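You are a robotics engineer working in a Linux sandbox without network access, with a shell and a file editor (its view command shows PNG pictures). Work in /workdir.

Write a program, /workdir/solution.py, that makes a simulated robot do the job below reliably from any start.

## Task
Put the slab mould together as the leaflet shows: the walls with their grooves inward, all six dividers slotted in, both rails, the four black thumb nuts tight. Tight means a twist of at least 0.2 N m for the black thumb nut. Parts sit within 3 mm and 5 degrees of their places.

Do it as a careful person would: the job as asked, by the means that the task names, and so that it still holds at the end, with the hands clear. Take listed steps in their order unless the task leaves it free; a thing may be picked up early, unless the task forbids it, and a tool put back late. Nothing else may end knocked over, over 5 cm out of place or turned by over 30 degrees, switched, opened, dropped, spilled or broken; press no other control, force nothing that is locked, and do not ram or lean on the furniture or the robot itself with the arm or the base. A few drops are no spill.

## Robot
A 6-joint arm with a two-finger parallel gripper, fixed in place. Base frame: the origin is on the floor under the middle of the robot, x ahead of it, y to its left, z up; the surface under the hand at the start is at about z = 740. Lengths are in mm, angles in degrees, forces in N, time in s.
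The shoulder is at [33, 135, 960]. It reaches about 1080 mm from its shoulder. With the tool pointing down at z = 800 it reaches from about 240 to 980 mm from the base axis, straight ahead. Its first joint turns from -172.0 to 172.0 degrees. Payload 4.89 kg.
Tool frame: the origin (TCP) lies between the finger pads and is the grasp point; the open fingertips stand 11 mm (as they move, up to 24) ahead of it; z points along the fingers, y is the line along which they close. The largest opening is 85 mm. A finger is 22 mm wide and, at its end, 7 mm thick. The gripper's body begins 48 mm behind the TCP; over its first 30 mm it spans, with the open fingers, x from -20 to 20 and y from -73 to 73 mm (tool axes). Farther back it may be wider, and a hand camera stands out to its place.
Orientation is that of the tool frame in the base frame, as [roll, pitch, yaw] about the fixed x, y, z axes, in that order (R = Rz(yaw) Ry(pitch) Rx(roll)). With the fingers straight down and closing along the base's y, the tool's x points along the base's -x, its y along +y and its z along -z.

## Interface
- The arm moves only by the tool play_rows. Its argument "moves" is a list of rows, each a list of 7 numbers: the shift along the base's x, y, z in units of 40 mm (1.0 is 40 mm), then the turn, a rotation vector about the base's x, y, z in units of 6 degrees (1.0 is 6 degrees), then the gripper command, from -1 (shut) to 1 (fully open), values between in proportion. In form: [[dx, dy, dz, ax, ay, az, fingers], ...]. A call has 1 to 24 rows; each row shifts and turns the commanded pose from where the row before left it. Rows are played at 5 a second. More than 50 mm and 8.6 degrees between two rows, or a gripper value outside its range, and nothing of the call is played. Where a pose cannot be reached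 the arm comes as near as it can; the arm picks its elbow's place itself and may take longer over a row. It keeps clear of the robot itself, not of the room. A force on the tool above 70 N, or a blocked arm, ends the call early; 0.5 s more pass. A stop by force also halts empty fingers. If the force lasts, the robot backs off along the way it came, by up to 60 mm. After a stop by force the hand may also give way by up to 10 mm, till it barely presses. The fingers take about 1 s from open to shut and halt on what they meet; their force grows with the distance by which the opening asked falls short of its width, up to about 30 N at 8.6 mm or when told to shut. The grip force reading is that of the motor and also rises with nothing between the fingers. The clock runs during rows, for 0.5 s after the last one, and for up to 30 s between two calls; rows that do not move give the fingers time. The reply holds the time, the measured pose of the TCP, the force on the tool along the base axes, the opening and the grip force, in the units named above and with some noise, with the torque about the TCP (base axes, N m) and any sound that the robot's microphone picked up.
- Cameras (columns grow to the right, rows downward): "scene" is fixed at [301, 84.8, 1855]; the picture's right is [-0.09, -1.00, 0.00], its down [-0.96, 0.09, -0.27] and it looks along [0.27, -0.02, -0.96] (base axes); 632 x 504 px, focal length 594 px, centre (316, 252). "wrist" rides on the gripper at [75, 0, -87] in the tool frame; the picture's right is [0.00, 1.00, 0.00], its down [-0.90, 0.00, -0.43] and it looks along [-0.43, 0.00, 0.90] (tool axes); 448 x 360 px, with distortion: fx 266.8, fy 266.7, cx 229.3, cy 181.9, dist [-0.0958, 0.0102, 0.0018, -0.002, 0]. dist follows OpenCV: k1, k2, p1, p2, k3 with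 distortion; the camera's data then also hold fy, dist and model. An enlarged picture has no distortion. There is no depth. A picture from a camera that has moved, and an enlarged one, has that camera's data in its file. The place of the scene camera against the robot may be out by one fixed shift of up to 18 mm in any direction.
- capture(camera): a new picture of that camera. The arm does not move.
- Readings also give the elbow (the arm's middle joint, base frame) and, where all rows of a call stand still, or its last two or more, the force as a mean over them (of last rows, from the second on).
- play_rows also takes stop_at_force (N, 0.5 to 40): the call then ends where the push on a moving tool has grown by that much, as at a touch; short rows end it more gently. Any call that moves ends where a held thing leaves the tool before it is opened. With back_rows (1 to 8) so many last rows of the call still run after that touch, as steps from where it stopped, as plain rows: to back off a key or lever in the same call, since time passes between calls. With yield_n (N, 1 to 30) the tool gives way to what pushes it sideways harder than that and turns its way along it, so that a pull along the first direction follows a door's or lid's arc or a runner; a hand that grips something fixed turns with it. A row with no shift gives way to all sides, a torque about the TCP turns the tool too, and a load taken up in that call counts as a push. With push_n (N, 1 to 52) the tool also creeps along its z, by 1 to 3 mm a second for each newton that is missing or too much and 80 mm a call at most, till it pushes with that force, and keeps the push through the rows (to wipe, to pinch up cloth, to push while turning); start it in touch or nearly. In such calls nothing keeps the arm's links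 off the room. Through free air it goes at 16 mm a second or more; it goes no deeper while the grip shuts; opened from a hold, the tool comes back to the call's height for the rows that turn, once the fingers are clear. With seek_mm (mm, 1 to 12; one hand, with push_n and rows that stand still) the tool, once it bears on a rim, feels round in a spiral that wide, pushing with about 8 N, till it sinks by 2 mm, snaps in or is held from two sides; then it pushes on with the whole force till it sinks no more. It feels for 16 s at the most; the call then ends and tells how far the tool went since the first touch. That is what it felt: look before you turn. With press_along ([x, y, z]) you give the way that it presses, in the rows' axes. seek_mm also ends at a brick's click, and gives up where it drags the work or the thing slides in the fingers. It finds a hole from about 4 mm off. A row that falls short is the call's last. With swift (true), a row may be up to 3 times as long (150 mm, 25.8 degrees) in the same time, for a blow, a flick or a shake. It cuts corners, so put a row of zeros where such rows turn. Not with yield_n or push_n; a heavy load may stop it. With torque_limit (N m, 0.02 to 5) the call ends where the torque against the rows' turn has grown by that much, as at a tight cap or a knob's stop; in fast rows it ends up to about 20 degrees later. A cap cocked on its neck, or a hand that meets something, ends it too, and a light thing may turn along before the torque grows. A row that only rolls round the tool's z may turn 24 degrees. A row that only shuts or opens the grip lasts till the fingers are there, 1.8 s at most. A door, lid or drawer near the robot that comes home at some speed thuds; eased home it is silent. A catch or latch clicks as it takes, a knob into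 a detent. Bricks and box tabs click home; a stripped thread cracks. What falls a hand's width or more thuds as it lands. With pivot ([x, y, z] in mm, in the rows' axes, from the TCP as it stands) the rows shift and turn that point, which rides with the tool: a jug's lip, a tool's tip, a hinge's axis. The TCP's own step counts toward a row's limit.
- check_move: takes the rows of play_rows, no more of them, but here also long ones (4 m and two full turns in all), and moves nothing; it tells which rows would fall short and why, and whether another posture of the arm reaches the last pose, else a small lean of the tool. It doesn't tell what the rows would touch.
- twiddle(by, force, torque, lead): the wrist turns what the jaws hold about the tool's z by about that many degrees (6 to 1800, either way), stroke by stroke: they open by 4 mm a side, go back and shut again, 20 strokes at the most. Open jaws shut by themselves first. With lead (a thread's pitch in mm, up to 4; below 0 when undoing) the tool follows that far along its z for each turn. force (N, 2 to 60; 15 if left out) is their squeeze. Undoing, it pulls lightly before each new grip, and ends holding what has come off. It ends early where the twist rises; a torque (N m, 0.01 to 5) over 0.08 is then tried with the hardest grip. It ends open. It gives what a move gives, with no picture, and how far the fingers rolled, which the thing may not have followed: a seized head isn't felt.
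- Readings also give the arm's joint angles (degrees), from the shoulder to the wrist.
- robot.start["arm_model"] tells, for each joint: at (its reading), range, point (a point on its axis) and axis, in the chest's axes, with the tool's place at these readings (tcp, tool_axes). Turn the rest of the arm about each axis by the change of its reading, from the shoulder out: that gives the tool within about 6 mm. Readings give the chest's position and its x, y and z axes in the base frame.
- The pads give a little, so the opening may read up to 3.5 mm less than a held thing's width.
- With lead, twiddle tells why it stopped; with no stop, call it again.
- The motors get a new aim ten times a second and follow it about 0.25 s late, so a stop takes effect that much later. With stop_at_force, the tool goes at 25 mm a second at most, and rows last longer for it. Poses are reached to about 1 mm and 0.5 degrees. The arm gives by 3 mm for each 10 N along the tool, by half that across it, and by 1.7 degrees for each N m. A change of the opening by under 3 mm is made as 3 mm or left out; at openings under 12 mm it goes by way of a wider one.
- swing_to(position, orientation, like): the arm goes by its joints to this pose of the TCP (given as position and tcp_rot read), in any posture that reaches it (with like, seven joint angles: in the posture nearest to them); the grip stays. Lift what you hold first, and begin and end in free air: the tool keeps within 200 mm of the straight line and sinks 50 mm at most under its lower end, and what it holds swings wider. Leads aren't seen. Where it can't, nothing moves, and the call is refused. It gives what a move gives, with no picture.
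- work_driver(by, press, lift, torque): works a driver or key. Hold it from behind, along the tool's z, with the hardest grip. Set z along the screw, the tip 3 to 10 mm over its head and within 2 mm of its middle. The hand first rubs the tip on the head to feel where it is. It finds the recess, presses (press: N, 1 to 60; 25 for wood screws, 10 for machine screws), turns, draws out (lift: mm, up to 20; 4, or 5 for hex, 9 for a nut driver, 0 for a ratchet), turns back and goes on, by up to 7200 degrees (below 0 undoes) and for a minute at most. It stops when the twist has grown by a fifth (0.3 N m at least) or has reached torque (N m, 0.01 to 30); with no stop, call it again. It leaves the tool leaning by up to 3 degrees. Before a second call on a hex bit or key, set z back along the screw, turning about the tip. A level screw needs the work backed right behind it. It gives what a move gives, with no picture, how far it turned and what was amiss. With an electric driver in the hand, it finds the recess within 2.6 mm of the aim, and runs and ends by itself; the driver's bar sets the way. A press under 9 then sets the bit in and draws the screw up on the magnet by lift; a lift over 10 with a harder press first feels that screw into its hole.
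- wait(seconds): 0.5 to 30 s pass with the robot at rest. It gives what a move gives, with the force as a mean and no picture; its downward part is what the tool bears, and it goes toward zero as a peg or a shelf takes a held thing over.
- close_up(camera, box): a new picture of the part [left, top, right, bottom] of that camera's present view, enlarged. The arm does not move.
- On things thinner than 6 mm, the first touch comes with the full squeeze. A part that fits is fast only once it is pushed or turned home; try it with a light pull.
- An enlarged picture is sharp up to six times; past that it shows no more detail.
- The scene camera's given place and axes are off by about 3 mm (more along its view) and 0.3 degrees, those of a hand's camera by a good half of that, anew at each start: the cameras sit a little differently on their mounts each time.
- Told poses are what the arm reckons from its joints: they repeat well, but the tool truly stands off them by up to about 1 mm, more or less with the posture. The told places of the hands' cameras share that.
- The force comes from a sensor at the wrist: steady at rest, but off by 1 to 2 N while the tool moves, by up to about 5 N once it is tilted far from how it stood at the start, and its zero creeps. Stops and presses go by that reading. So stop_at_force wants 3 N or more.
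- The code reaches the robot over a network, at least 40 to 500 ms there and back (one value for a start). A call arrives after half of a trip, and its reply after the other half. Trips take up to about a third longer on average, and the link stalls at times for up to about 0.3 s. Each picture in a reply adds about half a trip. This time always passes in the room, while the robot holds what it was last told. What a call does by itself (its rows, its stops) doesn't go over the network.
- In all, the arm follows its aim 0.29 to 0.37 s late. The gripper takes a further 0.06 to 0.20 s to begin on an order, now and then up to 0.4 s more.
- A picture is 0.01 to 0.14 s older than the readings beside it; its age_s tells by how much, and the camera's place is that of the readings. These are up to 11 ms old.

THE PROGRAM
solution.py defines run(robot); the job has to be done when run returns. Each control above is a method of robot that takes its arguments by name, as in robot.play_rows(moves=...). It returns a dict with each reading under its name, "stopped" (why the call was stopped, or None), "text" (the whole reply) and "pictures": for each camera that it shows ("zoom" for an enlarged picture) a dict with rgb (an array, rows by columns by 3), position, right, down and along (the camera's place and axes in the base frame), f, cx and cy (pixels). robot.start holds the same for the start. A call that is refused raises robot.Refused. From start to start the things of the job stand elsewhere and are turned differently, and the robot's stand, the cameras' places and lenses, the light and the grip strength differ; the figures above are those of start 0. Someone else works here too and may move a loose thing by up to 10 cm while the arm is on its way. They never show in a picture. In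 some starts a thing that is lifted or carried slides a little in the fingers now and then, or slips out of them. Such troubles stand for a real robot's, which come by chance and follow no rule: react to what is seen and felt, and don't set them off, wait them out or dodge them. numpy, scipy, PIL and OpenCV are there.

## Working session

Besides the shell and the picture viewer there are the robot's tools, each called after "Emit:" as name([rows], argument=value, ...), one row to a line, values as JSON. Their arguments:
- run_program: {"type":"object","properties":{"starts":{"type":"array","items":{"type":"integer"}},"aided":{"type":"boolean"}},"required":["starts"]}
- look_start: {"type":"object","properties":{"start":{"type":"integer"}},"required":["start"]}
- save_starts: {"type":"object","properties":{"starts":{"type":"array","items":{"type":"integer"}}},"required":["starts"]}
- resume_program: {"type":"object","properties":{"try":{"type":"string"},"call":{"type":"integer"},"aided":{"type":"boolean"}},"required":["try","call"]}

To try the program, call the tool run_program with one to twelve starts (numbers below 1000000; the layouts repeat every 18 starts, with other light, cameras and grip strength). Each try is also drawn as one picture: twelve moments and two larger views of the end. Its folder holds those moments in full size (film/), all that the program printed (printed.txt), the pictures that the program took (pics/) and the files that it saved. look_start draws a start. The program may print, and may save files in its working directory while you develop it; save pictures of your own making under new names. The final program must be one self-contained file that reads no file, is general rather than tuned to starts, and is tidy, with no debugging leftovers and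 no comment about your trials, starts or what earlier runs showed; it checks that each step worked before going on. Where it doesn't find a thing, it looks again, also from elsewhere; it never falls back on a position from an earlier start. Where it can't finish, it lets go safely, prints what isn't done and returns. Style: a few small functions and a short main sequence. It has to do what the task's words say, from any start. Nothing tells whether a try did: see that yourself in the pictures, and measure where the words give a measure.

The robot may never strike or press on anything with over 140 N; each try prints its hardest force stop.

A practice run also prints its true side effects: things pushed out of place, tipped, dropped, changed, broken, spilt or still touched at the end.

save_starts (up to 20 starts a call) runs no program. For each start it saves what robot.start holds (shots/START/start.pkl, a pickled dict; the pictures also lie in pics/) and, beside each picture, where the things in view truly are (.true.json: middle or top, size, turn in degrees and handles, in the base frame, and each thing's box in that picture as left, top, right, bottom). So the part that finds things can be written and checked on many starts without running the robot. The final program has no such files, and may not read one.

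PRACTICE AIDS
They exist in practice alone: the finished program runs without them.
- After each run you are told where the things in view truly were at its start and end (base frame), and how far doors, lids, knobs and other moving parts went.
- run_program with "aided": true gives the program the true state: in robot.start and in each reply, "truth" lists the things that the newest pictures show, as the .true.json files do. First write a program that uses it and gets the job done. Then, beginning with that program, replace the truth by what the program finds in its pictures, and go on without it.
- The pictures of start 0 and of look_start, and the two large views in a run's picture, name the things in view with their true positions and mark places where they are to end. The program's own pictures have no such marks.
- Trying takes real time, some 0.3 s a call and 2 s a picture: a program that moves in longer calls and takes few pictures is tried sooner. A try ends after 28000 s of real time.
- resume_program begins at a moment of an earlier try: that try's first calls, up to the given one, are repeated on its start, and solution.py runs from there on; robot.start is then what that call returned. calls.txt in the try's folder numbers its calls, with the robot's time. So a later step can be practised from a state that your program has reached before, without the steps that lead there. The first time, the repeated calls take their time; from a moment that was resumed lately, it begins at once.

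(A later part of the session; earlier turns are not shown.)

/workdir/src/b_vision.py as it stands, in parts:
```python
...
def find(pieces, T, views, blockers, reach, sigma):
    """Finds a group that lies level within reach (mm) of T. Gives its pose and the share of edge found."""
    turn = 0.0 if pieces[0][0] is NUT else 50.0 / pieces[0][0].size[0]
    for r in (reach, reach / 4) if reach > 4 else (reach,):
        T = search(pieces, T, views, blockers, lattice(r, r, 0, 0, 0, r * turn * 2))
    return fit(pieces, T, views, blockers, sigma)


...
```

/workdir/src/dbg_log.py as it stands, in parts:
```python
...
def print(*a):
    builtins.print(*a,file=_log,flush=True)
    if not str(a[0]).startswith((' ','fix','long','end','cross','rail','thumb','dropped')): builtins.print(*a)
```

```bash
cd /workdir && cat src/dbg_drop.py src/dbg_log.py src/dbg_draw.py src/dbg_topple.py; cat tmp/lg.py
```

```text
import pickle
def pack(vs): return [dict(rgb=cv2.imencode('.png',v.rgb.astype(np.uint8))[1],told=v.told,f=v.f,centre=v.centre) for v in vs]
def run(robot):
    start=int(os.getcwd().split('start')[-1]); rng=np.random.default_rng(start)
    job=Job(robot); arm=job.arm; LOG=[]; TR=[]
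    cu=robot.close_up
    def close_up(**k):
        r=cu(**k); TR.extend(r.get('truth',[])); return r
    robot.close_up=close_up
    job.survey()
    todo=[(shape,seat,mate,slide) for shape,seats,mate,slide in STEPS for seat in seats]
    build=(0,1,2,3,4,5,6,7,9,12,12,12)[start%12]
    def record(shape,near):
        job.held=None; arm.opening=85.; TR.clear(); views=[]
        for turn,dx,dy in ((0,40,-120),(0,40,0),(0,40,120),(180,-40,120),(180,-40,0),(180,-40,-120)):
            views+=job.view_from_above(np.r_[near[:2],TABLE]+job.board[:3,:2]@(dx,dy),turn)
        known=[T for s,T in job.loose if s is shape]+[job.base@p for s,p in job.placed if s is shape]
        ts=[t for t in TR if t['name'].endswith(shape.name) and not any(norm(np.array(t['centre'])-apply(K,(0,0,-shape.size[2]/2)))<9 for K in known+FALLEN)]
        t=min(ts,key=lambda t:norm(np.array(t['centre'])-near)) if ts else None; close=[]
        print('dropped',shape.name,t and (t['centre'],t['tilt'],(np.array(t['centre'])-near)[:2].round(),apply(inv(job.base),t['centre']).round()))
        if t:
            for turn,dx,dy in ((0,30,-90),(0,30,90),(180,-30,0)):
                if job.view_from_above(np.r_[t['centre'][:2],TABLE]+job.board[:3,:2]@(dx,dy),turn):
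                    uv=arm.pixels([t['centre']])[0]; tile=np.array([448,360])/(6 if shape is NUT else 2)
                    c=np.clip(uv-tile/2,0,[448,360]-tile); close.append(arm.picture(np.r_[c,c+tile]))
            FALLEN.append(pose(*t['centre'])@pose(z=shape.size[2]/2))
        LOG.append(dict(name=shape.name,near=near,truth=t,views=pack(views),close=pack(close),fix=arm.fix,grey=arm.grey,base=job.base,board=job.board,room=job.room,
            loose=[(s.name,T) for s,T in job.loose],placed=[(s.name,T) for s,T in job.placed],stands=job.stands,foot=arm.foot))
        pickle.dump(LOG,open('log.pkl','wb'))
    FALLEN=[]; drops=0
    for k,(shape,seat,mate,slide) in enumerate(todo):
        print(shape.name,k,arm.state['clock'])
        try:
            if k<build and not drops: job.fit_part(shape,seat,mate,slide); continue
            if drops>=7: break
            drops+=1
            job.pick(shape,seat)
            tool=min((job.base@w@inv(job.grip) for w in ways_round(shape,seat)),key=lambda T:abs(arm.joints(T)[1]))
            a,b=job.lane(above(arm.pose)),job.lane(above(tool))
            rows=arm.rows([above(arm.pose),a,*arm.between(a,b)]); n=int(len(rows)*(rng.uniform(.7,1) if drops==1 else rng.uniform(.15,.8)))
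            rows=rows[:n+4]
            for r in range(max(n-3,1),len(rows)): rows[r]=rows[r][:6]+[(shape.size[1]+14)/42.5-1]
            arm.opening=shape.size[1]+14; arm.play(rows[-24:] if len(rows)<=24 else rows); raise Trouble('test drop')
        except Trouble as e:
            print(' ',e)
            if str(e)!='test drop': drops+=1
            if job.holding() and str(e)!='test drop': arm.move(above(arm.pose))
            near=job.lost.pop()[1] if job.lost else arm.pose[:3,3].copy()
            arm.move(above(arm.pose)); arm.grip(85.)
            try: record(shape,near)
            except Trouble as e: print('record failed',e); return


import os,time
np.set_printoptions(suppress=True,linewidth=200)
_fit=fit; _n=[0]
def fit(pieces,T,views,blockers,sigma):
    T2,share=_fit(pieces,T,views,blockers,sigma)
    if views and views[0].f>300 and (SAVE_ALL or share<0.7):
        _n[0]+=1
        cv2.imwrite('fit%03d_%s_%02d.jpg'%(_n[0],pieces[-1][0].name.replace(' ','')+str(len(pieces)),int(share*99)),montage([overlay(pieces,T2,v,blockers) for v in views],3))
    return T2,share
SAVE_ALL=False
import sys,builtins
_log=open('log.txt','w')
def print(*a):
    builtins.print(*a,file=_log,flush=True)
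    if not str(a[0]).startswith((' ','fix','long','end','cross','rail','thumb','dropped')): builtins.print(*a)


def overlay(pieces,T,view,blockers=(),sc=1,span=0.4):
    im=cv2.resize(np.clip(view.rgb,0,255).astype(np.uint8)[...,::-1],None,fx=sc,fy=sc,interpolation=cv2.INTER_CUBIC)
    for t in traces_of(pieces,T,[view],blockers,1.0):
        at,w=t.pick(T,span)
        for uv,a,ww,mm in zip(t.uv,at,w,t.mm):
            ok=ww>0.3 and abs(a)<max(0.4/mm,1)
            p=(uv+0.5)*sc-0.5
            cv2.circle(im,(int(p[0]*16),int(p[1]*16)),12,(0,200,0) if ok else (0,0,255),-1,cv2.LINE_AA,4)
    return im
def montage(ims,cols):
    H=max(i.shape[0] for i in ims);W=max(i.shape[1] for i in ims)
    o=np.zeros(((len(ims)+cols-1)//cols*H,cols*W,3),np.uint8)
    for k,i in enumerate(ims): o[k//cols*H:k//cols*H+i.shape[0],k%cols*W:k%cols*W+i.shape[1]]=i
    return o


NAMES={'long wall':LONG_WALL,'end wall':END_WALL,'long divider':LONG_DIVIDER,'cross divider':CROSS_DIVIDER,'clamp rail':RAIL,'black thumb nut':NUT}
def run(robot):
    start=int(os.getcwd().split('start')[-1]); n=start//18%6
    arm=Arm(robot); S=np.array([390.,-60])
    def go(T,**k): return arm.move(*arm.between(arm.pose,T),**k)
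    def truth(name,near,tag=None):
        r=robot.close_up(camera='wrist',box=[0,0,448,360]); ts=[t for t in r['truth'] if t['name']==name]
        t=min(ts,key=lambda t:norm(np.array(t['centre'])[:2]-near[:2])) if ts else None
        if tag: print(' ',tag,t and (t['centre'],t['yaw'],t['tilt'],apply(inv(arm.pose),t['centre']).round(1)),arm.state['grip_width'],arm.state['stopped'])
        return t
    def near_yaw(x,y,z,yaw): return min((downward(x,y,z,yaw+k) for k in (0,180)),key=lambda T:abs(arm.joints(T)[1]))
    for name,at in (('cross divider',(482,-263)),('long divider',(615,-293)),('end wall',(741,-272)),('long wall',(472,322))):
        shape=NAMES[name]; L,W,H=shape.size; print(' ',name)
        arm.opening=W+16; go(downward(*at,960,180+bearing_of(at))); t=truth(name,np.array(at))
        go(near_yaw(*t['centre'][:2],905,t['yaw'])); arm.move(raised(arm.pose,shape.rest-shape.hold[1]+tip_of(W)-arm.pose[2,3]),step=20.); arm.grip(0)
        arm.move(raised(arm.pose,905-arm.pose[2,3])); T=near_yaw(*S,905,90); go(T)
        lean=T@pose(roll=25 if W<10 else 45); go(lean); arm.move(raised(lean,-80),rest=0); arm.move(raised(lean,-150),step=4.,stop_at_force=3); arm.move(raised(arm.pose,3))
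        arm.grip(W+30); arm.move(arm.pose@pose(z=-60))
        for trial in range(2):
            arm.opening=66; go(downward(*S,960,180)); t=truth(name,S,'lies')
            if not t or t['tilt']<60: break
            T=near_yaw(*t['centre'][:2],790,t['yaw']); go(raised(T,60)); arm.move(T)
            depth=W if W<10 else (6,6,10,10,W-1,W-1)[n]
            arm.opening=54; arm.move(raised(T,TABLE+W+tip_of(54)+6-790))
            if W<10:
                arm.move(raised(arm.pose,-14),step=1.,stop_at_force=3,rest=0); z=arm.pose[2,3]; f=arm.state['force']
                arm.move(raised(arm.pose,2.2)); print('  touch',round(z-tip_of(54)-TABLE,1),f,round(arm.pose[2,3]-z,1),arm.state['force'])
            else: arm.move(raised(arm.pose,TABLE+W-depth+tip_of(H)-arm.pose[2,3]))
            arm.grip(0); print('  closed',arm.state['grip_width'],arm.state['force']); arm.move(raised(arm.pose,900-arm.pose[2,3])); truth(name,S,'lifted')
            tilt=(100,105,110,115,100,110)[n] if W<10 else (115,125,115,125,120,130)[n]+(0 if W<20 else 5)
            first=arm.joints(downward(*S,900,0))[0]
            side=min((90,-90),key=lambda k:abs(wrap(first+k-yaw_of(arm.pose))))
            z=900+242*np.sin(np.radians(tilt-90))
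            go(pose(*S,z,first)@downward(0,0,0,side)); up=pose(*S,z,first)@pose(pitch=tilt)@downward(0,0,0,side)
            go(up); truth(name,S,'up%d'%tilt); arm.grip(H+12 if W<10 else H+22); truth(name,S,'open'); arm.grip(0); truth(name,S,'shut')
            down=pose(*S,900,first)@downward(0,0,0,side); go(raised(down,z-900)); arm.move(raised(down,-90)); truth(name,S,'down')
            arm.move(raised(arm.pose,-70),step=3.,stop_at_force=3,rest=0); arm.move(raised(arm.pose,1.5)); print('  tips',round(arm.pose[2,3]-TABLE-tip_of(W),1))
            arm.grip(max(13,W+5)); arm.move(raised(arm.pose,TABLE+H-shape.hold[1]+tip_of(W)-arm.pose[2,3]),step=5.); truth(name,S,'caged'); arm.grip(0); arm.move(raised(arm.pose,30)); t=truth(name,S,'again')
            T=arm.pose.copy()
            if trial==0:
                lean=raised(T,40)@pose(roll=25 if W<10 else 45); go(lean); arm.move(raised(lean,-75),step=4.,stop_at_force=3); arm.move(raised(arm.pose,3)); arm.grip(W+30); arm.move(arm.pose@pose(z=-60))
            else:
                arm.move(raised(T,905-T[2,3])); go(near_yaw(560+40*list(NAMES).index(name),45,905,90)); arm.move(raised(arm.pose,-75)); arm.grip(W+16); arm.move(raised(arm.pose,100))
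import sys,re
# condensed log
for f in sys.argv[1:]:
    print('==',f); out=''
    for l in open(f+'/log.txt'):
        l=l.rstrip()
        nums=[float(x) for x in re.findall(r'-?\d+\.?\d*(?:e-?\d+)?',l)]
        if l.startswith('  held'):
            fr=nums[7:13]
            out+=' H(%g,%g,%g|%.2f/%.2f@%d)'%(round(fr[0],1),round(fr[2],1),round(fr[4],1),nums[6],nums[13],nums[-1]) if max(abs(fr[0]),abs(fr[2]),abs(fr[4])*1.5)>2 or nums[6]<.7 else ' h'
        elif l.startswith('  grip'):
            g=' g(%s)'%','.join(l.split()[2:])
            if not out.endswith(g): out+=g
        elif l.startswith('  loose'): out+=' L%s'%l[l.rindex('['):l.rindex(']')+1].replace(' ','')
        elif l.startswith('  closed'): out+=' w%.1f'%nums[0]
        elif l.startswith('  mould'): out+=' m' if nums[6]>.8 and max(map(abs,nums[:2]))<1.2 else ' M(%g,%g,%.2f)'%(nums[0],nums[1],nums[6])
        elif l.startswith('  settle'): out+=' s%d'%nums[-1]
        elif l.startswith('  lower'): out+='' if 'True' in l and nums[5]>3 else ' z%g%s'%(round(nums[5],1),'' if 'True' in l else '!')
        elif l.startswith('  seen'): out+=' S(%.2f dz%g p%g)'%(nums[4],nums[7],nums[9]) if nums[4]<.75 or abs(nums[7])>1.5 else ''
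        elif l.startswith('  '): out+=' <'+l.strip()+'>'
        elif l.startswith('fix'): out+=' fix%g'%max(nums[12:])
        else: out+='\n'+l[:110]
    print(out)
```

Emit:
run_program(starts=[120,121,122,123,124,125,126,127,128,129,130,131], aided=true)

```text
start 120: the program ran to its end; ended at 586 s after 327 calls; force stops 0; side effects: none; picture: runs/026_start120/film.png
truly, at the start (base frame, mm): slab mould base middle [620.0, -81.0, 784.0], turned -6.0 degrees; long wall middle [470.0, 286.0, 762.0], turned -107.0 degrees; end wall middle [772.0, -374.0, 762.0], turned -70.0 degrees; long divider middle [653.0, -350.0, 769.0], turned -73.0 degrees; clamp rail middle [716.0, 250.0, 756.0], turned -90.0 degrees; long wall middle [600.0, 213.0, 762.0], turned -86.0 degrees; end wall middle [886.0, -381.0, 762.0], turned 71.0 degrees; long divider middle [685.0, -340.0, 769.0], turned -73.0 degrees; clamp rail middle [770.0, 250.0, 756.0], turned -90.0 degrees; cross divider middle [522.0, -389.0, 769.0], turned -73.0 degrees; cross divider middle [555.0, -379.0, 769.0], turned -73.0 degrees; cross divider middle [588.0, -369.0, 769.0], turned -73.0 degrees; cross divider middle [620.0, -360.0, 769.0], turned -73.0 degrees; black thumb nut middle [724.0, 85.0, 748.0], turned 26.0 degrees; black thumb nut middle [793.0, 425.0, 748.0], turned 72.0 degrees; black thumb nut middle [673.0, 411.0, 748.0], turned -6.0 degrees
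truly, at the end (base frame, mm): slab mould base middle [620.0, -81.0, 784.0], turned -6.0 degrees; long wall middle [469.0, 287.0, 762.0], turned -108.0 degrees; end wall middle [763.0, -369.0, 762.0], turned -67.0 degrees; long divider middle [652.0, -346.0, 769.0], turned -73.0 degrees; clamp rail middle [716.0, 250.0, 756.0], turned -90.0 degrees; long wall middle [614.0, -83.0, 782.0], turned -163.0 degrees; end wall middle [758.0, -282.0, 762.0], turned 137.0 degrees; long divider middle [704.0, -308.0, 759.0], turned -66.0 degrees; clamp rail middle [770.0, 250.0, 756.0], turned -90.0 degrees; cross divider middle [522.0, -389.0, 769.0], turned -73.0 degrees; cross divider middle [555.0, -379.0, 769.0], turned -73.0 degrees; cross divider middle [587.0, -369.0, 769.0], turned -73.0 degrees; cross divider middle [619.0, -363.0, 769.0], turned -73.0 degrees; black thumb nut middle [724.0, 85.0, 748.0], turned 26.0 degrees; black thumb nut middle [793.0, 425.0, 748.0], turned 72.0 degrees; black thumb nut middle [673.0, 411.0, 748.0], turned -6.0 degrees

start 121: the program ran to its end; ended at 596 s after 322 calls; force stops 0; side effects: none; picture: runs/026_start121/film.png
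truly, at the start (base frame, mm): slab mould base middle [590.0, -15.0, 784.0], turned -173.0 degrees; long wall middle [496.0, 290.0, 762.0], turned -72.0 degrees; end wall middle [754.0, -258.0, 762.0], turned -78.0 degrees; long divider middle [652.0, -333.0, 769.0], turned -101.0 degrees; clamp rail middle [666.0, 322.0, 756.0], turned -97.0 degrees; long wall middle [585.0, 347.0, 762.0], turned 92.0 degrees; end wall middle [872.0, -351.0, 762.0], turned -44.0 degrees; long divider middle [685.0, -339.0, 769.0], turned -101.0 degrees; clamp rail middle [720.0, 316.0, 756.0], turned -97.0 degrees; cross divider middle [519.0, -306.0, 769.0], turned -101.0 degrees; cross divider middle [552.0, -313.0, 769.0], turned -101.0 degrees; cross divider middle [585.0, -319.0, 769.0], turned -101.0 degrees; cross divider middle [619.0, -326.0, 769.0], turned -101.0 degrees; black thumb nut middle [754.0, 158.0, 748.0], turned 34.0 degrees; black thumb nut middle [836.0, 207.0, 748.0], turned -36.0 degrees; black thumb nut middle [869.0, 271.0, 748.0], turned -135.0 degrees
truly, at the end (base frame, mm): slab mould base middle [590.0, -15.0, 784.0], turned -173.0 degrees; long wall middle [498.0, 366.0, 762.0], turned -68.0 degrees; end wall middle [751.0, -259.0, 762.0], turned -83.0 degrees; long divider middle [650.0, -260.0, 782.0], turned -74.0 degrees; clamp rail middle [666.0, 322.0, 756.0], turned -97.0 degrees; long wall middle [643.0, 149.0, 752.0], turned -4.0 degrees; end wall middle [622.0, -205.0, 762.0], turned 15.0 degrees; long divider middle [685.0, -296.0, 775.0], turned -87.0 degrees; clamp rail middle [720.0, 316.0, 756.0], turned -97.0 degrees; cross divider middle [486.0, -255.0, 745.0], turned -85.0 degrees; cross divider middle [554.0, -313.0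, 769.0], turned -101.0 degrees; cross divider middle [585.0, -319.0, 769.0], turned -101.0 degrees; cross divider middle [617.0, -326.0, 769.0], turned -101.0 degrees; black thumb nut middle [774.0, 286.0, 748.0], turned -59.0 degrees; black thumb nut middle [836.0, 207.0, 748.0], turned -36.0 degrees; black thumb nut middle [869.0, 271.0, 748.0], turned -135.0 degrees

start 122: the program ran to its end; ended at 555 s after 337 calls; force stops 0; side effects: none; picture: runs/026_start122/film.png
truly, at the start (base frame, mm): slab mould base middle [597.0, -174.0, 784.0], turned -88.0 degrees; long wall middle [405.0, 119.0, 762.0], turned 130.0 degrees; end wall middle [775.0, -213.0, 762.0], turned 95.0 degrees; long divider middle [642.0, -480.0, 769.0], turned -56.0 degrees; clamp rail middle [636.0, 105.0, 756.0], turned -83.0 degrees; long wall middle [557.0, 183.0, 762.0], turned 92.0 degrees; end wall middle [857.0, -489.0, 762.0], turned 25.0 degrees; long divider middle [671.0, -462.0, 769.0], turned -56.0 degrees; clamp rail middle [690.0, 112.0, 756.0], turned -83.0 degrees; cross divider middle [529.0, -556.0, 769.0], turned -56.0 degrees; cross divider middle [557.0, -537.0, 769.0], turned -56.0 degrees; cross divider middle [586.0, -518.0, 769.0], turned -56.0 degrees; cross divider middle [614.0, -499.0, 769.0], turned -56.0 degrees; black thumb nut middle [772.0, -79.0, 748.0], turned 121.0 degrees; black thumb nut middle [789.0, 49.0, 748.0], turned -94.0 degrees; black thumb nut middle [552.0, 6.0, 748.0], turned -5.0 degrees
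truly, at the end (base frame, mm): slab mould base middle [597.0, -174.0, 784.0], turned -88.0 degrees; long wall middle [506.0, -178.0, 782.0], turned 92.0 degrees; end wall middle [618.0, -104.0, 809.0], turned 30.0 degrees; long divider middle [637.0, -484.0, 769.0], turned -57.0 degrees; clamp rail middle [636.0, 105.0, 756.0], turned -83.0 degrees; long wall middle [687.0, -172.0, 782.0], turned -88.0 degrees; end wall middle [788.0, -482.0, 773.0], turned 12.0 degrees; long divider middle [666.0, -464.0, 769.0], turned -57.0 degrees; clamp rail middle [690.0, 112.0, 756.0], turned -83.0 degrees; cross divider middle [523.0, -559.0, 769.0], turned -57.0 degrees; cross divider middle [552.0, -540.0, 769.0], turned -57.0 degrees; cross divider middle [580.0, -522.0, 769.0], turned -57.0 degrees; cross divider middle [608.0, -503.0, 769.0], turned -57.0 degrees; black thumb nut middle [772.0, -79.0, 748.0], turned 121.0 degrees; black thumb nut middle [789.0, 49.0, 748.0], turned -94.0 degrees; black thumb nut middle [552.0, 6.0, 748.0], turned -5.0 degrees

start 123: the program ran to its end; ended at 687 s after 395 calls; force stops 0; side effects: none; picture: runs/026_start123/film.png
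truly, at the start (base frame, mm): slab mould base middle [514.0, -182.0, 784.0], turned -179.0 degrees; long wall middle [520.0, 100.0, 762.0], turned 123.0 degrees; end wall middle [818.0, -430.0, 762.0], turned 94.0 degrees; long divider middle [605.0, -545.0, 769.0], turned -102.0 degrees; clamp rail middle [717.0, 117.0, 756.0], turned -89.0 degrees; long wall middle [658.0, 115.0, 762.0], turned 88.0 degrees; end wall middle [754.0, -143.0, 762.0], turned -63.0 degrees; long divider middle [638.0, -552.0, 769.0], turned -102.0 degrees; clamp rail middle [771.0, 118.0, 756.0], turned -89.0 degrees; cross divider middle [472.0, -516.0, 769.0], turned -102.0 degrees; cross divider middle [505.0, -523.0, 769.0], turned -102.0 degrees; cross divider middle [538.0, -531.0, 769.0], turned -102.0 degrees; cross divider middle [572.0, -538.0, 769.0], turned -102.0 degrees; black thumb nut middle [964.0, 134.0, 748.0], turned -163.0 degrees; black thumb nut middle [854.0, 65.0, 748.0], turned 173.0 degrees; black thumb nut middle [910.0, 51.0, 748.0], turned -141.0 degrees
truly, at the end (base frame, mm): slab mould base middle [514.0, -182.0, 784.0], turned -179.0 degrees; long wall middle [512.0, -91.0, 782.0], turned 1.0 degrees; end wall middle [819.0, -431.0, 762.0], turned 95.0 degrees; long divider middle [604.0, -545.0, 769.0], turned -102.0 degrees; clamp rail middle [717.0, 117.0, 756.0], turned -89.0 degrees; long wall middle [515.0, -272.0, 782.0], turned -179.0 degrees; end wall middle [694.0, -161.0, 762.0], turned -74.0 degrees; long divider middle [640.0, -553.0, 769.0], turned -102.0 degrees; clamp rail middle [771.0, 118.0, 756.0], turned -89.0 degrees; cross divider middle [471.0, -518.0, 769.0], turned -103.0 degrees; cross divider middle [505.0, -523.0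, 769.0], turned -102.0 degrees; cross divider middle [538.0, -531.0, 769.0], turned -102.0 degrees; cross divider middle [571.0, -538.0, 769.0], turned -102.0 degrees; black thumb nut middle [964.0, 134.0, 748.0], turned -163.0 degrees; black thumb nut middle [854.0, 65.0, 748.0], turned 173.0 degrees; black thumb nut middle [910.0, 51.0, 748.0], turned -141.0 degrees

start 124: the program ran to its end; ended at 915 s after 500 calls; force stops 0; side effects: none; picture: runs/026_start124/film.png
truly, at the start (base frame, mm): slab mould base middle [616.0, -276.0, 784.0], turned -166.0 degrees; long wall middle [512.0, -34.0, 762.0], turned -172.0 degrees; end wall middle [831.0, -487.0, 762.0], turned 86.0 degrees; long divider middle [734.0, -551.0, 769.0], turned -91.0 degrees; clamp rail middle [701.0, 69.0, 756.0], turned -91.0 degrees; long wall middle [964.0, 125.0, 762.0], turned 95.0 degrees; end wall middle [892.0, -552.0, 762.0], turned -90.0 degrees; long divider middle [768.0, -552.0, 769.0], turned -91.0 degrees; clamp rail middle [755.0, 69.0, 756.0], turned -91.0 degrees; cross divider middle [598.0, -549.0, 769.0], turned -91.0 degrees; cross divider middle [632.0, -550.0, 769.0], turned -91.0 degrees; cross divider middle [666.0, -550.0, 769.0], turned -91.0 degrees; cross divider middle [700.0, -551.0, 769.0], turned -91.0 degrees; black thumb nut middle [610.0, 186.0, 748.0], turned -94.0 degrees; black thumb nut middle [754.0, -87.0, 748.0], turned 129.0 degrees; black thumb nut middle [823.0, -146.0, 748.0], turned 2.0 degrees
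truly, at the end (base frame, mm): slab mould base middle [616.0, -276.0, 784.0], turned -166.0 degrees; long wall middle [593.0, -188.0, 782.0], turned 14.0 degrees; end wall middle [728.0, -247.0, 782.0], turned -76.0 degrees; long divider middle [636.0, -282.0, 787.0], turned -4.0 degrees; clamp rail middle [701.0, 69.0, 756.0], turned -91.0 degrees; long wall middle [638.0, -364.0, 782.0], turned -166.0 degrees; end wall middle [503.0, -305.0, 782.0], turned 104.0 degrees; long divider middle [731.0, -467.0, 762.0], turned -48.0 degrees; clamp rail middle [755.0, 69.0, 756.0], turned -91.0 degrees; cross divider middle [661.0, -417.0, 781.0], turned -113.0 degrees; cross divider middle [647.0, -543.0, 771.0], turned -91.0 degrees; cross divider middle [667.0, -550.0, 769.0], turned -91.0 degrees; cross divider middle [690.0, -537.0, 782.0], turned -89.0 degrees; black thumb nut middle [610.0, 186.0, 748.0], turned -94.0 degrees; black thumb nut middle [754.0, -87.0, 748.0], turned 129.0 degrees; black thumb nut middle [823.0, -146.0, 748.0], turned 2.0 degrees

start 125: the program ran to its end; ended at 990 s after 595 calls; force stops 0; side effects: none; picture: runs/026_start125/film.png
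truly, at the start (base frame, mm): slab mould base middle [600.0, -397.0, 784.0], turned -147.0 degrees; long wall middle [519.0, -171.0, 762.0], turned 56.0 degrees; end wall middle [455.0, -661.0, 762.0], turned -136.0 degrees; long divider middle [366.0, -601.0, 769.0], turned -139.0 degrees; clamp rail middle [842.0, -171.0, 756.0], turned -136.0 degrees; long wall middle [1070.0, -255.0, 762.0], turned 128.0 degrees; end wall middle [505.0, -723.0, 762.0], turned -126.0 degrees; long divider middle [388.0, -627.0, 769.0], turned -139.0 degrees; clamp rail middle [879.0, -209.0, 756.0], turned -136.0 degrees; cross divider middle [277.0, -498.0, 769.0], turned -139.0 degrees; cross divider middle [300.0, -524.0, 769.0], turned -139.0 degrees; cross divider middle [322.0, -550.0, 769.0], turned -139.0 degrees; cross divider middle [344.0, -575.0, 769.0], turned -139.0 degrees; black thumb nut middle [764.0, -117.0, 748.0], turned 163.0 degrees; black thumb nut middle [797.0, -75.0, 748.0], turned 0.0 degrees; black thumb nut middle [669.0, -123.0, 748.0], turned -38.0 degrees
truly, at the end (base frame, mm): slab mould base middle [600.0, -397.0, 784.0], turned -147.0 degrees; long wall middle [550.0, -321.0, 782.0], turned 33.0 degrees; end wall middle [697.0, -334.0, 782.0], turned -57.0 degrees; long divider middle [584.0, -375.0, 782.0], turned 33.0 degrees; clamp rail middle [783.0, -213.0, 756.0], turned -154.0 degrees; long wall middle [649.0, -473.0, 782.0], turned -147.0 degrees; end wall middle [502.0, -461.0, 782.0], turned 123.0 degrees; long divider middle [572.0, -433.0, 807.0], turned 1.0 degrees; clamp rail middle [754.0, -280.0, 779.0], turned 162.0 degrees; cross divider middle [274.0, -501.0, 769.0], turned -139.0 degrees; cross divider middle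 [299.0, -525.0, 769.0], turned -139.0 degrees; cross divider middle [321.0, -549.0, 769.0], turned -139.0 degrees; cross divider middle [359.0, -560.0, 769.0], turned -139.0 degrees; black thumb nut middle [764.0, -117.0, 748.0], turned 163.0 degrees; black thumb nut middle [797.0, -75.0, 748.0], turned 0.0 degrees; black thumb nut middle [669.0, -123.0, 748.0], turned -38.0 degrees

start 126: the program ran to its end; ended at 628 s after 388 calls; force stops 0; side effects: none; picture: runs/026_start126/film.png
truly, at the start (base frame, mm): slab mould base middle [625.0, 46.0, 784.0], turned 91.0 degrees; long wall middle [472.0, 322.0, 762.0], turned -90.0 degrees; end wall middle [741.0, -272.0, 762.0], turned -69.0 degrees; long divider middle [615.0, -293.0, 769.0], turned -103.0 degrees; clamp rail middle [710.0, 315.0, 756.0], turned -75.0 degrees; long wall middle [586.0, 364.0, 762.0], turned 83.0 degrees; end wall middle [911.0, -232.0, 762.0], turned -50.0 degrees; long divider middle [648.0, -301.0, 769.0], turned -103.0 degrees; clamp rail middle [763.0, 329.0, 756.0], turned -75.0 degrees; cross divider middle [482.0, -263.0, 769.0], turned -103.0 degrees; cross divider middle [515.0, -271.0, 769.0], turned -103.0 degrees; cross divider middle [548.0, -278.0, 769.0], turned -103.0 degrees; cross divider middle [581.0, -286.0, 769.0], turned -103.0 degrees; black thumb nut middle [849.0, 460.0, 748.0], turned -30.0 degrees; black thumb nut middle [813.0, 533.0, 748.0], turned 155.0 degrees; black thumb nut middle [845.0, 287.0, 748.0], turned 120.0 degrees
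truly, at the end (base frame, mm): slab mould base middle [625.0, 46.0, 784.0], turned 91.0 degrees; long wall middle [533.0, 45.0, 782.0], turned 91.0 degrees; end wall middle [729.0, -276.0, 748.0], turned -64.0 degrees; long divider middle [634.0, -166.0, 762.0], turned -97.0 degrees; clamp rail middle [710.0, 315.0, 756.0], turned -75.0 degrees; long wall middle [715.0, 47.0, 782.0], turned -89.0 degrees; end wall middle [913.0, -230.0, 762.0], turned -50.0 degrees; long divider middle [647.0, -301.0, 769.0], turned -103.0 degrees; clamp rail middle [763.0, 329.0, 756.0], turned -75.0 degrees; cross divider middle [482.0, -263.0, 769.0], turned -103.0 degrees; cross divider middle [515.0, -271.0, 769.0], turned -103.0 degrees; cross divider middle [645.0, -105.0, 766.0], turned -45.0 degrees; cross divider middle [582.0, -285.0, 769.0], turned -103.0 degrees; black thumb nut middle [849.0, 460.0, 748.0], turned -30.0 degrees; black thumb nut middle [813.0, 533.0, 748.0], turned 155.0 degrees; black thumb nut middle [845.0, 287.0, 748.0], turned 120.0 degrees

start 127: the program ran to its end; ended at 655 s after 323 calls; force stops 0; side effects: none; picture: runs/026_start127/film.png
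truly, at the start (base frame, mm): slab mould base middle [602.0, -31.0, 784.0], turned -87.0 degrees; long wall middle [411.0, 307.0, 762.0], turned 62.0 degrees; end wall middle [771.0, -288.0, 762.0], turned -81.0 degrees; long divider middle [655.0, -320.0, 769.0], turned -89.0 degrees; clamp rail middle [681.0, 280.0, 756.0], turned -78.0 degrees; long wall middle [570.0, 300.0, 762.0], turned 91.0 degrees; end wall middle [878.0, -322.0, 762.0], turned -80.0 degrees; long divider middle [689.0, -320.0, 769.0], turned -89.0 degrees; clamp rail middle [734.0, 291.0, 756.0], turned -78.0 degrees; cross divider middle [519.0, -322.0, 769.0], turned -89.0 degrees; cross divider middle [553.0, -321.0, 769.0], turned -89.0 degrees; cross divider middle [587.0, -321.0, 769.0], turned -89.0 degrees; cross divider middle [621.0, -321.0, 769.0], turned -89.0 degrees; black thumb nut middle [774.0, 492.0, 748.0], turned 95.0 degrees; black thumb nut middle [830.0, 270.0, 748.0], turned -161.0 degrees; black thumb nut middle [783.0, 54.0, 748.0], turned -3.0 degrees
truly, at the end (base frame, mm): slab mould base middle [602.0, -31.0, 784.0], turned -87.0 degrees; long wall middle [412.0, 303.0, 762.0], turned 62.0 degrees; end wall middle [772.0, -289.0, 762.0], turned -82.0 degrees; long divider middle [638.0, -254.0, 772.0], turned -89.0 degrees; clamp rail middle [681.0, 280.0, 756.0], turned -78.0 degrees; long wall middle [627.0, 364.0, 762.0], turned 85.0 degrees; end wall middle [875.0, -323.0, 762.0], turned -80.0 degrees; long divider middle [689.0, -321.0, 769.0], turned -89.0 degrees; clamp rail middle [734.0, 291.0, 756.0], turned -78.0 degrees; cross divider middle [519.0, -322.0, 769.0], turned -89.0 degrees; cross divider middle [553.0, -322.0, 769.0], turned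 -89.0 degrees; cross divider middle [587.0, -321.0, 769.0], turned -89.0 degrees; cross divider middle [619.0, -321.0, 769.0], turned -89.0 degrees; black thumb nut middle [774.0, 492.0, 748.0], turned 95.0 degrees; black thumb nut middle [830.0, 270.0, 748.0], turned -161.0 degrees; black thumb nut middle [783.0, 54.0, 748.0], turned -3.0 degrees

start 128: the program ran to its end; ended at 604 s after 382 calls; force stops 0; side effects: none; picture: runs/026_start128/film.png
truly, at the start (base frame, mm): slab mould base middle [439.0, -231.0, 784.0], turned -98.0 degrees; long wall middle [537.0, 133.0, 762.0], turned 85.0 degrees; end wall middle [835.0, -536.0, 762.0], turned 53.0 degrees; long divider middle [706.0, -603.0, 769.0], turned -96.0 degrees; clamp rail middle [668.0, 74.0, 756.0], turned -78.0 degrees; long wall middle [601.0, 97.0, 762.0], turned 89.0 degrees; end wall middle [679.0, -386.0, 762.0], turned -25.0 degrees; long divider middle [740.0, -607.0, 769.0], turned -96.0 degrees; clamp rail middle [721.0, 85.0, 756.0], turned -78.0 degrees; cross divider middle [571.0, -587.0, 769.0], turned -96.0 degrees; cross divider middle [605.0, -591.0, 769.0], turned -96.0 degrees; cross divider middle [639.0, -595.0, 769.0], turned -96.0 degrees; cross divider middle [672.0, -599.0, 769.0], turned -96.0 degrees; black thumb nut middle [944.0, 40.0, 748.0], turned 35.0 degrees; black thumb nut middle [652.0, -129.0, 748.0], turned 99.0 degrees; black thumb nut middle [752.0, -308.0, 748.0], turned -80.0 degrees
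truly, at the end (base frame, mm): slab mould base middle [440.0, -230.0, 784.0], turned -98.0 degrees; long wall middle [530.0, -244.0, 782.0], turned -98.0 degrees; end wall middle [702.0, -512.0, 777.0], turned 83.0 degrees; long divider middle [704.0, -600.0, 769.0], turned -97.0 degrees; clamp rail middle [668.0, 74.0, 756.0], turned -78.0 degrees; end wall middle [640.0, -341.0, 762.0], turned -22.0 degrees; long divider middle [723.0, -600.0, 771.0], turned -97.0 degrees; clamp rail middle [721.0, 85.0, 756.0], turned -78.0 degrees; cross divider middle [570.0, -589.0, 769.0], turned -97.0 degrees; cross divider middle [604.0, -591.0, 769.0], turned -97.0 degrees; cross divider middle [636.0, -595.0, 769.0], turned -97.0 degrees; cross divider middle [670.0, -598.0, 769.0], turned -97.0 degrees; black thumb nut middle [944.0, 40.0, 748.0], turned 35.0 degrees; black thumb nut middle [652.0, -129.0, 748.0], turned 99.0 degrees; black thumb nut middle [752.0, -308.0, 748.0], turned -80.0 degrees; black thumb nut middle [680.0, -211.0, 748.0], turned -58.0 degrees

start 129: the program ran to its end; ended at 1369 s after 750 calls; force stops 0; side effects: none; picture: runs/026_start129/film.png
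truly, at the start (base frame, mm): slab mould base middle [480.0, -217.0, 784.0], turned 144.0 degrees; long wall middle [702.0, -23.0, 762.0], turned -170.0 degrees; end wall middle [668.0, -431.0, 762.0], turned -144.0 degrees; long divider middle [394.0, -534.0, 769.0], turned -134.0 degrees; clamp rail middle [933.0, -83.0, 756.0], turned -138.0 degrees; long wall middle [882.0, -40.0, 762.0], turned 44.0 degrees; end wall middle [606.0, -757.0, 762.0], turned 114.0 degrees; long divider middle [418.0, -557.0, 769.0], turned -134.0 degrees; clamp rail middle [969.0, -123.0, 756.0], turned -138.0 degrees; cross divider middle [296.0, -440.0, 769.0], turned -134.0 degrees; cross divider middle [320.0, -463.0, 769.0], turned -134.0 degrees; cross divider middle [345.0, -487.0, 769.0], turned -134.0 degrees; cross divider middle [369.0, -510.0, 769.0], turned -134.0 degrees; black thumb nut middle [876.0, -271.0, 748.0], turned -180.0 degrees; black thumb nut middle [810.0, -233.0, 748.0], turned -137.0 degrees; black thumb nut middle [954.0, -229.0, 748.0], turned 88.0 degrees
truly, at the end (base frame, mm): slab mould base middle [480.0, -217.0, 784.0], turned 144.0 degrees; long wall middle [534.0, -143.0, 782.0], turned -36.0 degrees; end wall middle [575.0, -285.0, 782.0], turned -126.0 degrees; long divider middle [496.0, -195.0, 782.0], turned -36.0 degrees; clamp rail middle [574.0, -286.0, 809.0], turned 54.0 degrees; long wall middle [427.0, -290.0, 782.0], turned 144.0 degrees; long divider middle [465.0, -239.0, 782.0], turned -36.0 degrees; clamp rail middle [387.0, -149.0, 809.0], turned 54.0 degrees; cross divider middle [498.0, -230.0, 782.0], turned -125.0 degrees; cross divider middle [534.0, -256.0, 782.0], turned -125.0 degrees; cross divider middle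 [427.0, -177.0, 782.0], turned -125.0 degrees; black thumb nut middle [917.0, -276.0, 748.0], turned -7.0 degrees; black thumb nut middle [695.0, -179.0, 748.0], turned -20.0 degrees; black thumb nut middle [1020.0, -209.0, 748.0], turned 19.0 degrees; rail rest middle [951.0, -103.0, 746.0], turned -138.0 degrees

start 130: the program ran to its end; ended at 1050 s after 685 calls; force stops 0; side effects: none; picture: runs/026_start130/film.png
truly, at the start (base frame, mm): slab mould base middle [578.0, -226.0, 784.0], turned -92.0 degrees; long wall middle [345.0, -136.0, 762.0], turned 62.0 degrees; end wall middle [435.0, -542.0, 762.0], turned -122.0 degrees; long divider middle [661.0, -527.0, 769.0], turned -91.0 degrees; clamp rail middle [587.0, 142.0, 756.0], turned -94.0 degrees; long wall middle [391.0, 137.0, 762.0], turned 170.0 degrees; end wall middle [851.0, -522.0, 762.0], turned 138.0 degrees; long divider middle [695.0, -527.0, 769.0], turned -91.0 degrees; clamp rail middle [641.0, 138.0, 756.0], turned -94.0 degrees; cross divider middle [525.0, -526.0, 769.0], turned -91.0 degrees; cross divider middle [559.0, -526.0, 769.0], turned -91.0 degrees; cross divider middle [593.0, -527.0, 769.0], turned -91.0 degrees; cross divider middle [627.0, -527.0, 769.0], turned -91.0 degrees; black thumb nut middle [732.0, 140.0, 748.0], turned -111.0 degrees; black thumb nut middle [820.0, 63.0, 748.0], turned -93.0 degrees; black thumb nut middle [608.0, 1.0, 748.0], turned -11.0 degrees
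truly, at the end (base frame, mm): slab mould base middle [578.0, -226.0, 784.0], turned -92.0 degrees; long wall middle [487.0, -223.0, 782.0], turned 88.0 degrees; end wall middle [583.0, -110.0, 782.0], turned -2.0 degrees; long divider middle [552.0, -226.0, 782.0], turned -93.0 degrees; clamp rail middle [554.0, 131.0, 744.0], turned -97.0 degrees; long wall middle [669.0, -230.0, 782.0], turned -93.0 degrees; end wall middle [573.0, -343.0, 782.0], turned 178.0 degrees; long divider middle [605.0, -229.0, 782.0], turned -93.0 degrees; clamp rail middle [649.0, 138.0, 756.0], turned -96.0 degrees; cross divider middle [582.0, -162.0, 782.0], turned -4.0 degrees; cross divider middle [578.0, -250.0, 782.0], turned -3.0 degrees; cross divider middle [579.0, -206.0, 782.0], turned -4.0 degrees; cross divider middle [626.0, -525.0, 769.0], turned -91.0 degrees; black thumb nut middle [732.0, 138.0, 748.0], turned -99.0 degrees; black thumb nut middle [707.0, -28.0, 748.0], turned 23.0 degrees; black thumb nut middle [616.0, 17.0, 748.0], turned -15.0 degrees

start 131: the program ran to its end; ended at 642 s after 361 calls; force stops 0; side effects: none; picture: runs/026_start131/film.png
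truly, at the start (base frame, mm): slab mould base middle [649.0, -155.0, 784.0], turned -174.0 degrees; long wall middle [403.0, 28.0, 762.0], turned -109.0 degrees; end wall middle [769.0, -422.0, 762.0], turned -92.0 degrees; long divider middle [649.0, -460.0, 769.0], turned -105.0 degrees; clamp rail middle [683.0, 141.0, 756.0], turned -85.0 degrees; long wall middle [607.0, 171.0, 762.0], turned 89.0 degrees; end wall middle [891.0, -502.0, 762.0], turned -14.0 degrees; long divider middle [681.0, -469.0, 769.0], turned -105.0 degrees; clamp rail middle [737.0, 146.0, 756.0], turned -85.0 degrees; cross divider middle [517.0, -425.0, 769.0], turned -105.0 degrees; cross divider middle [550.0, -434.0, 769.0], turned -105.0 degrees; cross divider middle [583.0, -443.0, 769.0], turned -105.0 degrees; cross divider middle [616.0, -452.0, 769.0], turned -105.0 degrees; black thumb nut middle [753.0, 373.0, 748.0], turned -121.0 degrees; black thumb nut middle [835.0, 131.0, 748.0], turned -172.0 degrees; black thumb nut middle [505.0, 20.0, 748.0], turned 146.0 degrees
truly, at the end (base frame, mm): slab mould base middle [649.0, -155.0, 784.0], turned -174.0 degrees; long wall middle [640.0, -65.0, 782.0], turned 6.0 degrees; end wall middle [760.0, -418.0, 748.0], turned -90.0 degrees; long divider middle [642.0, -458.0, 769.0], turned -105.0 degrees; clamp rail middle [683.0, 141.0, 756.0], turned -85.0 degrees; long wall middle [658.0, 6.0, 803.0], turned -37.0 degrees; end wall middle [747.0, -570.0, 748.0], turned 28.0 degrees; long divider middle [698.0, -474.0, 761.0], turned -107.0 degrees; clamp rail middle [737.0, 146.0, 756.0], turned -85.0 degrees; cross divider middle [510.0, -423.0, 769.0], turned -105.0 degrees; cross divider middle [542.0, -432.0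, 769.0], turned -105.0 degrees; cross divider middle [617.0, -356.0, 766.0], turned -109.0 degrees; cross divider middle [611.0, -450.0, 769.0], turned -105.0 degrees; black thumb nut middle [753.0, 373.0, 748.0], turned -121.0 degrees; black thumb nut middle [835.0, 131.0, 748.0], turned -172.0 degrees; black thumb nut middle [505.0, 20.0, 748.0], turned 146.0 degrees
```

```bash
cd /workdir && cat > tmp/lg.py <<'EOF'
import sys,re
# condensed log
for f in sys.argv[1:]:
    print('==',f); out=''
    for l in open(f+'/log.txt'):
        l=l.rstrip()
        nums=[float(x) for x in re.findall(r'-?\d+\.?\d*(?:e[-+]?\d+)?',l)]
        if l.startswith('  held'):
            fr=nums[0:6]
            out+=' H(%g,%g,%g|%.2f)'%(round(fr[0],1),round(fr[2],1),round(fr[4],1),nums[6]) if max(abs(fr[0]),abs(fr[2]),abs(fr[4])*1.5)>2 or nums[6]<.7 else ' h'
        elif l.startswith('  grip'):
            g=' g(%s)'%','.join(l.split()[3:-1])
            if not out.endswith(g) and g[3:].split(',')[1:3]!=['0','0']: out+=g
        elif l.startswith('  sides'): out+=' sd%.1f'%abs(nums[0]-nums[1])
        elif l.startswith('  loose'): out+=' L%s'%l[l.rindex('[')+1:l.rindex(']')].replace(' ','')
        elif l.startswith('  closed'): out+=' w%.1f'%nums[0]
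        elif l.startswith('  mould'): out+=' m' if nums[6]>.8 and max(map(abs,nums[:2]))<1.2 else ' M(%g,%g,%.2f)'%(nums[0],nums[1],nums[6])
        elif l.startswith('  settle'): out+=' s%d'%nums[-1]
        elif l.startswith('  press'): out+=' p%g%s'%(nums[0],'?' if 'True' in l else '')
        elif l.startswith('  lower'): out+=' z%g%s'%(round(nums[5],1),'' if 'True' in l else '!')
        elif l.startswith('  seen'): out+=' S(%.2f dz%g p%g)'%(nums[4],nums[7],nums[9]) if nums[4]<.75 or abs(nums[7])>1.5 else ''
        elif l.startswith('  '): out+=' <'+l.strip()+'>'
        elif l.startswith('fix'): out+=' fix%g'%max(nums[12:])
        elif l.startswith('dropped'): out+=' D'+re.sub(r'array|\s','',l[l.find('('):] if '(' in l else 'None')[:90]
        else: out+='\n'+l[:110]
    print(out)
EOF
python3 tmp/lg.py runs/026_start12{0,1,2,3,4,5}
```

```text
== runs/026_start120
 fix0.38
long wall 0 90.2 g(0,0,8.0) sd2.3 L0.98 g(0,0,8.0) w24.1 <test drop> D([614.0,-83.0,782.0],0,([38.,86.]),([-6.,-2.,23.]))
long wall 1 181.3 g(0,0,8.0) sd2.8 L0.96 g(0,0,8.0) w24.1 <test drop> D([469.0,287.0,762.0],0,([-34.,29.]),([-186.,352.,4.]))
end wall 2 259.1 g(0,0,8.0) sd0.9 L0.95 g(0,0,8.0) w16.0 <test drop> D([763.0,-369.0,762.0],0,([86.,-102.]),([170.,-272.,2.]))
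end wall 3 326.5 g(0,-4,7.0) sd2.0 L0.91 g(0,-4,7.0) w16.0 <test drop> D([758.0,-282.0,762.0],0,([10.,-74.]),([157.,-186.,2.]))
long divider 4 391.9 g(0,0,7.8) L0.95 g(0,0,7.8) w3.9 <test drop> D([704.0,-308.0,759.0],112,([66.,-130.]),([106.,-217.,-1.]))
long divider 5 455.6 g(0,0,7.8) L0.96 g(0,0,7.5) w3.9 <test drop> D([652.0,-346.0,769.0],0,([20.,-203.]),([58.,-260.,9.]))
cross divider 6 519.5 g(0,0,7.9) L1.0 g(0,0,7.3) w3.9 <test drop> D([619.0,-363.0,769.0],8,([14.,-190.]),([26.,-280.,9.]))
cross divider 7 585.9
== runs/026_start121
 fix0.34
long wall 0 94.0 g(0,0,8.0) sd2.9 L0.95 g(0,0,8.0) <the fingers met something> D([498.0,366.0,762.0],0,([3.,75.]),([45.,-388.,2.]))
long wall 1 176.3 g(0,0,8.0) sd2.6 L0.96 g(0,0,8.0) w23.9 <test drop> D([643.0,149.0,752.0],90,([28.,88.]),([-73.,-155.,-8.]))
end wall 2 253.1 g(0,0,8.0) sd0.7 L0.96 g(0,0,7.5) w16.1 <test drop> D([751.0,-259.0,762.0],0,([49.,-80.]),([-131.,263.,3.]))
end wall 3 324.1 g(0,0,8.0) sd0.8 L0.97 g(0,0,8.0) w16.1 <test drop> D([621.0,-205.0,762.0],0,([89.,-87.]),([-8.,194.,3.]))
long divider 4 393.1 g(0,0,7.3) L0.91 g(0,0,7.6) w3.9 <test drop> D([643.0,-256.0,784.0],60,([34.,-155.]),([-24.,247.,25.]))
long divider 5 459.7 g(0,0,8.0) L0.95 g(0,0,8.0) w3.9 <test drop> D([685.0,-296.0,775.0],87,([62.,-156.]),([-61.,292.,16.]))
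cross divider 6 526.5 g(0,0,8.0) L0.99 g(0,0,8.0) w3.9 <test drop> D([486.0,-255.0,745.0],86,([-116.,-211.]),([132.,227.,-14.]))
cross divider 7 595.9
== runs/026_start122
 fix0.43
long wall 0 89.9 g(0,0,8.0) sd2.6 L0.99 g(0,0,8.0) w24.0 h m s8 h z0.7! p0.8 m
long wall 1 181.4 g(0,0,8.0) sd2.7 L0.96 g(0,0,8.0) w24.0 h m s4 h z0.3 p0.2 m
end wall 2 242.8 g(0,4,6.4) sd1.4 L0.94 g(0,4,6.4) w16.0 <test drop> D([618.0,-104.0,809.0],25,([24.,-43.]),([-71.,23.,49.]))
end wall 3 315.0 g(12,4,6.8) sd0.9 L0.97 g(12,4,6.8) w16.0 <test drop> D([762.0,-496.0,791.0],21,([61.,-43.]),([325.,155.,30.]))
long divider 4 382.6 g(0,0,7.9) L0.66 g(0,0,3.1) w4.0 <test drop> D([666.0,-464.0,769.0],0,([53.,-159.]),([290.,60.,9.]))
long divider 5 447.9 g(0,0,7.9) L0.37 <the long divider is not where it was> D([637.0,-484.0,769.0],4,([-5.,-1.]),([309.,31.,9.]))
cross divider 6 501.8 g(0,0,7.9) L0.31 <the cross divider is not where it was> D([608.0,-503.0,769.0],8,([-6.,-2.]),([327.,1.,9.]))
cross divider 7 555.1
== runs/026_start123
 fix0.28
long wall 0 95.9 g(0,0,8.0) sd3.6 L0.97 g(0,0,8.0) w24.1 h m s8 h z0.2 p-0.1 m
long wall 1 194.1 g(0,0,8.0) sd2.4 L0.98 g(0,0,8.0) w24.1 h m s6 h z0.7 p-0 m
end wall 2 270.8 g(0,0,8.0) sd1.0 L0.89 g(0,0,8.0) w15.9 <stopped in row 8: the held thing left the tool> D([694.0,-161.0,762.0],0,([67.,34.]),([-180.,-17.,3.]))
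end wall 3 340.2 g(0,0,8.0) sd1.3 L0.93 g(0,0,8.0) w15.9 <stopped in row 4: the held thing left the tool> D([819.0,-431.0,762.0],0,([31.,-0.]),([-301.,255.,3.]))
long divider 4 409.9 g(0,0,7.1) L0.87 g(0,0,7.5) w4.1 <test drop> D([604.0,-545.0,769.0],0,([17.,-79.]),([-84.,366.,10.]))
long divider 5 479.2 g(0,0,8.0) L0.9 g(0,0,8.0) w4.1 <test drop> D([640.0,-553.0,769.0],7,([43.,-116.]),([-120.,374.,10.]))
cross divider 6 548.3 g(0,0,8.0) L0.99 g(0,0,7.8) w4.1 <test drop> D([471.0,-518.0,769.0],0,([-20.,-103.]),([48.,337.,10.]))
cross divider 7 617.6 g(0,0,8.0) L1.0 g(0,0,8.0) w4.1 <test drop> D([505.0,-523.0,769.0],0,([4.,-103.]),([15.,342.,10.]))
cross divider 8 686.8
== runs/026_start124
 fix0.24
long wall 0 105.5 g(0,0,8.0) sd2.4 L0.97 g(0,0,8.0) w23.9 h m s6 h z0.2 p0.4 m
long wall 1 205.4 g(0,-4,7.0) sd2.9 L0.97 g(0,-4,7.0) w23.9 h m s8 h s6 h z1.5 p0.2 m
end wall 2 305.3 g(0,-4,7.0) sd1.8 L0.96 g(0,-4,7.0) w16.0 h m s2 h z0.5 p0.5 m
end wall 3 374.2 g(24,-12,4.3) sd1.0 L0.89 g(24,-12,4.2) w16.0 g(0,0,8.0) sd1.2 L0.86 g(0,0,8.0) w16.0 h m s3 h z0.3 p-0.1 m
long divider 4 480.2 g(0,0,7.7) L0.93 g(0,0,7.3) w4.1 <test drop> D([636.0,-282.0,787.0],86,([27.,-32.]),([-19.,10.,28.]))
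long divider 5 553.3 g(0,0,8.0) L0.93 g(4,0,8.0) w4.1 <test drop> D([732.0,-467.0,762.0],90,([82.,-114.]),([-66.,214.,3.]))
cross divider 6 625.6 g(0,0,8.0) L0.98 g(0,0,7.6) w4.1 <test drop> D([659.0,-413.0,783.0],104,([23.,-142.]),([-8.,143.,24.]))
cross divider 7 700.4 g(0,0,7.9) L1.0 g(0,0,8.0) w4.1 <test drop> D([648.0,-543.0,771.0],58,([49.,-227.]),([35.,266.,12.]))
cross divider 8 774.3 g(0,0,8.0) L0.74 g(0,0,3.4) <the fingers met something> D([667.0,-550.0,769.0],8,([-3.,-3.]),([18.,278.,10.]))
cross divider 9 840.0 g(0,0,8.0) L1.0 g(0,0,8.0) w4.1 <test drop> D([690.0,-537.0,782.0],0,([106.,-186.]),([-7.,271.,23.]))
rail 10 913.9
== runs/026_start125
 fix0.4
long wall 0 95.8 g(0,0,8.0) sd3.4 L0.98 g(0,0,8.0) w24.1 h m s2 H(-0,3.3,-2|0.86) s7 h s1 h z0.8 p0.1 m
long wall 1 202.7 g(36,0,6.0) sd0.6 L0.99 g(36,0,6.0) w24.1 g(0,0,8.0) sd2.2 L0.96 g(0,0,8.0) w24.1 h m s7 h z0.4 p0.1 m
end wall 2 306.4 g(0,0,8.0) sd0.5 L0.93 g(0,0,8.0) w15.9 h m s4 h z0.4 p0.2 m S(0.61 dz0.1 p0.7)
end wall 3 364.5 g(0,0,8.0) sd0.7 L0.95 g(0,0,8.0) w15.9 h m s7 h z0.3 p0.1 m
long divider 4 440.3 g(0,0,7.5) L0.93 g(0,0,7.7) w4.1 h m s8 h z0.2 p-0 m
long divider 5 510.5 g(0,0,8.0) L0.93 g(0,0,8.0) w4.1 <test drop> D([572.0,-433.0,807.0],90,([-42.,-12.]),([42.,15.,47.]))
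cross divider 6 581.1 g(0,0,8.0) L1.0 g(0,0,8.0) w4.1 <test drop> D([359.0,-560.0,769.0],7,([-145.,-96.]),([290.,5.,9.]))
cross divider 7 649.5 g(0,0,7.9) L0.98 g(0,0,7.9) w4.1 <test drop> D([321.0,-549.0,769.0],4,([-130.,-70.]),([316.,-25.,9.]))
cross divider 8 716.7 g(0,0,8.0) L0.96 g(0,0,7.9) w4.1 <test drop> D([299.0,-525.0,769.0],0,([-119.,-56.]),([321.,-57.,9.]))
cross divider 9 783.3 g(0,0,8.0) L0.99 g(0,0,8.0) w4.1 <test drop> D([274.0,-501.0,769.0],0,([-70.,-20.]),([329.,-91.,9.]))
rail 10 851.1 g(0,0,8.0) L0.98 g(0,0,8.0) w20.0 <test drop> D([783.0,-213.0,756.0],6,([63.,84.]),([-254.,-54.,-3.]))
rail 11 920.6 g(0,0,8.0) L0.93 g(0,0,8.0) w20.0 <test drop> D([754.0,-280.0,779.0],19,([186.,122.]),([-194.,-14.,20.]))
thumb nut 12 989.6
```

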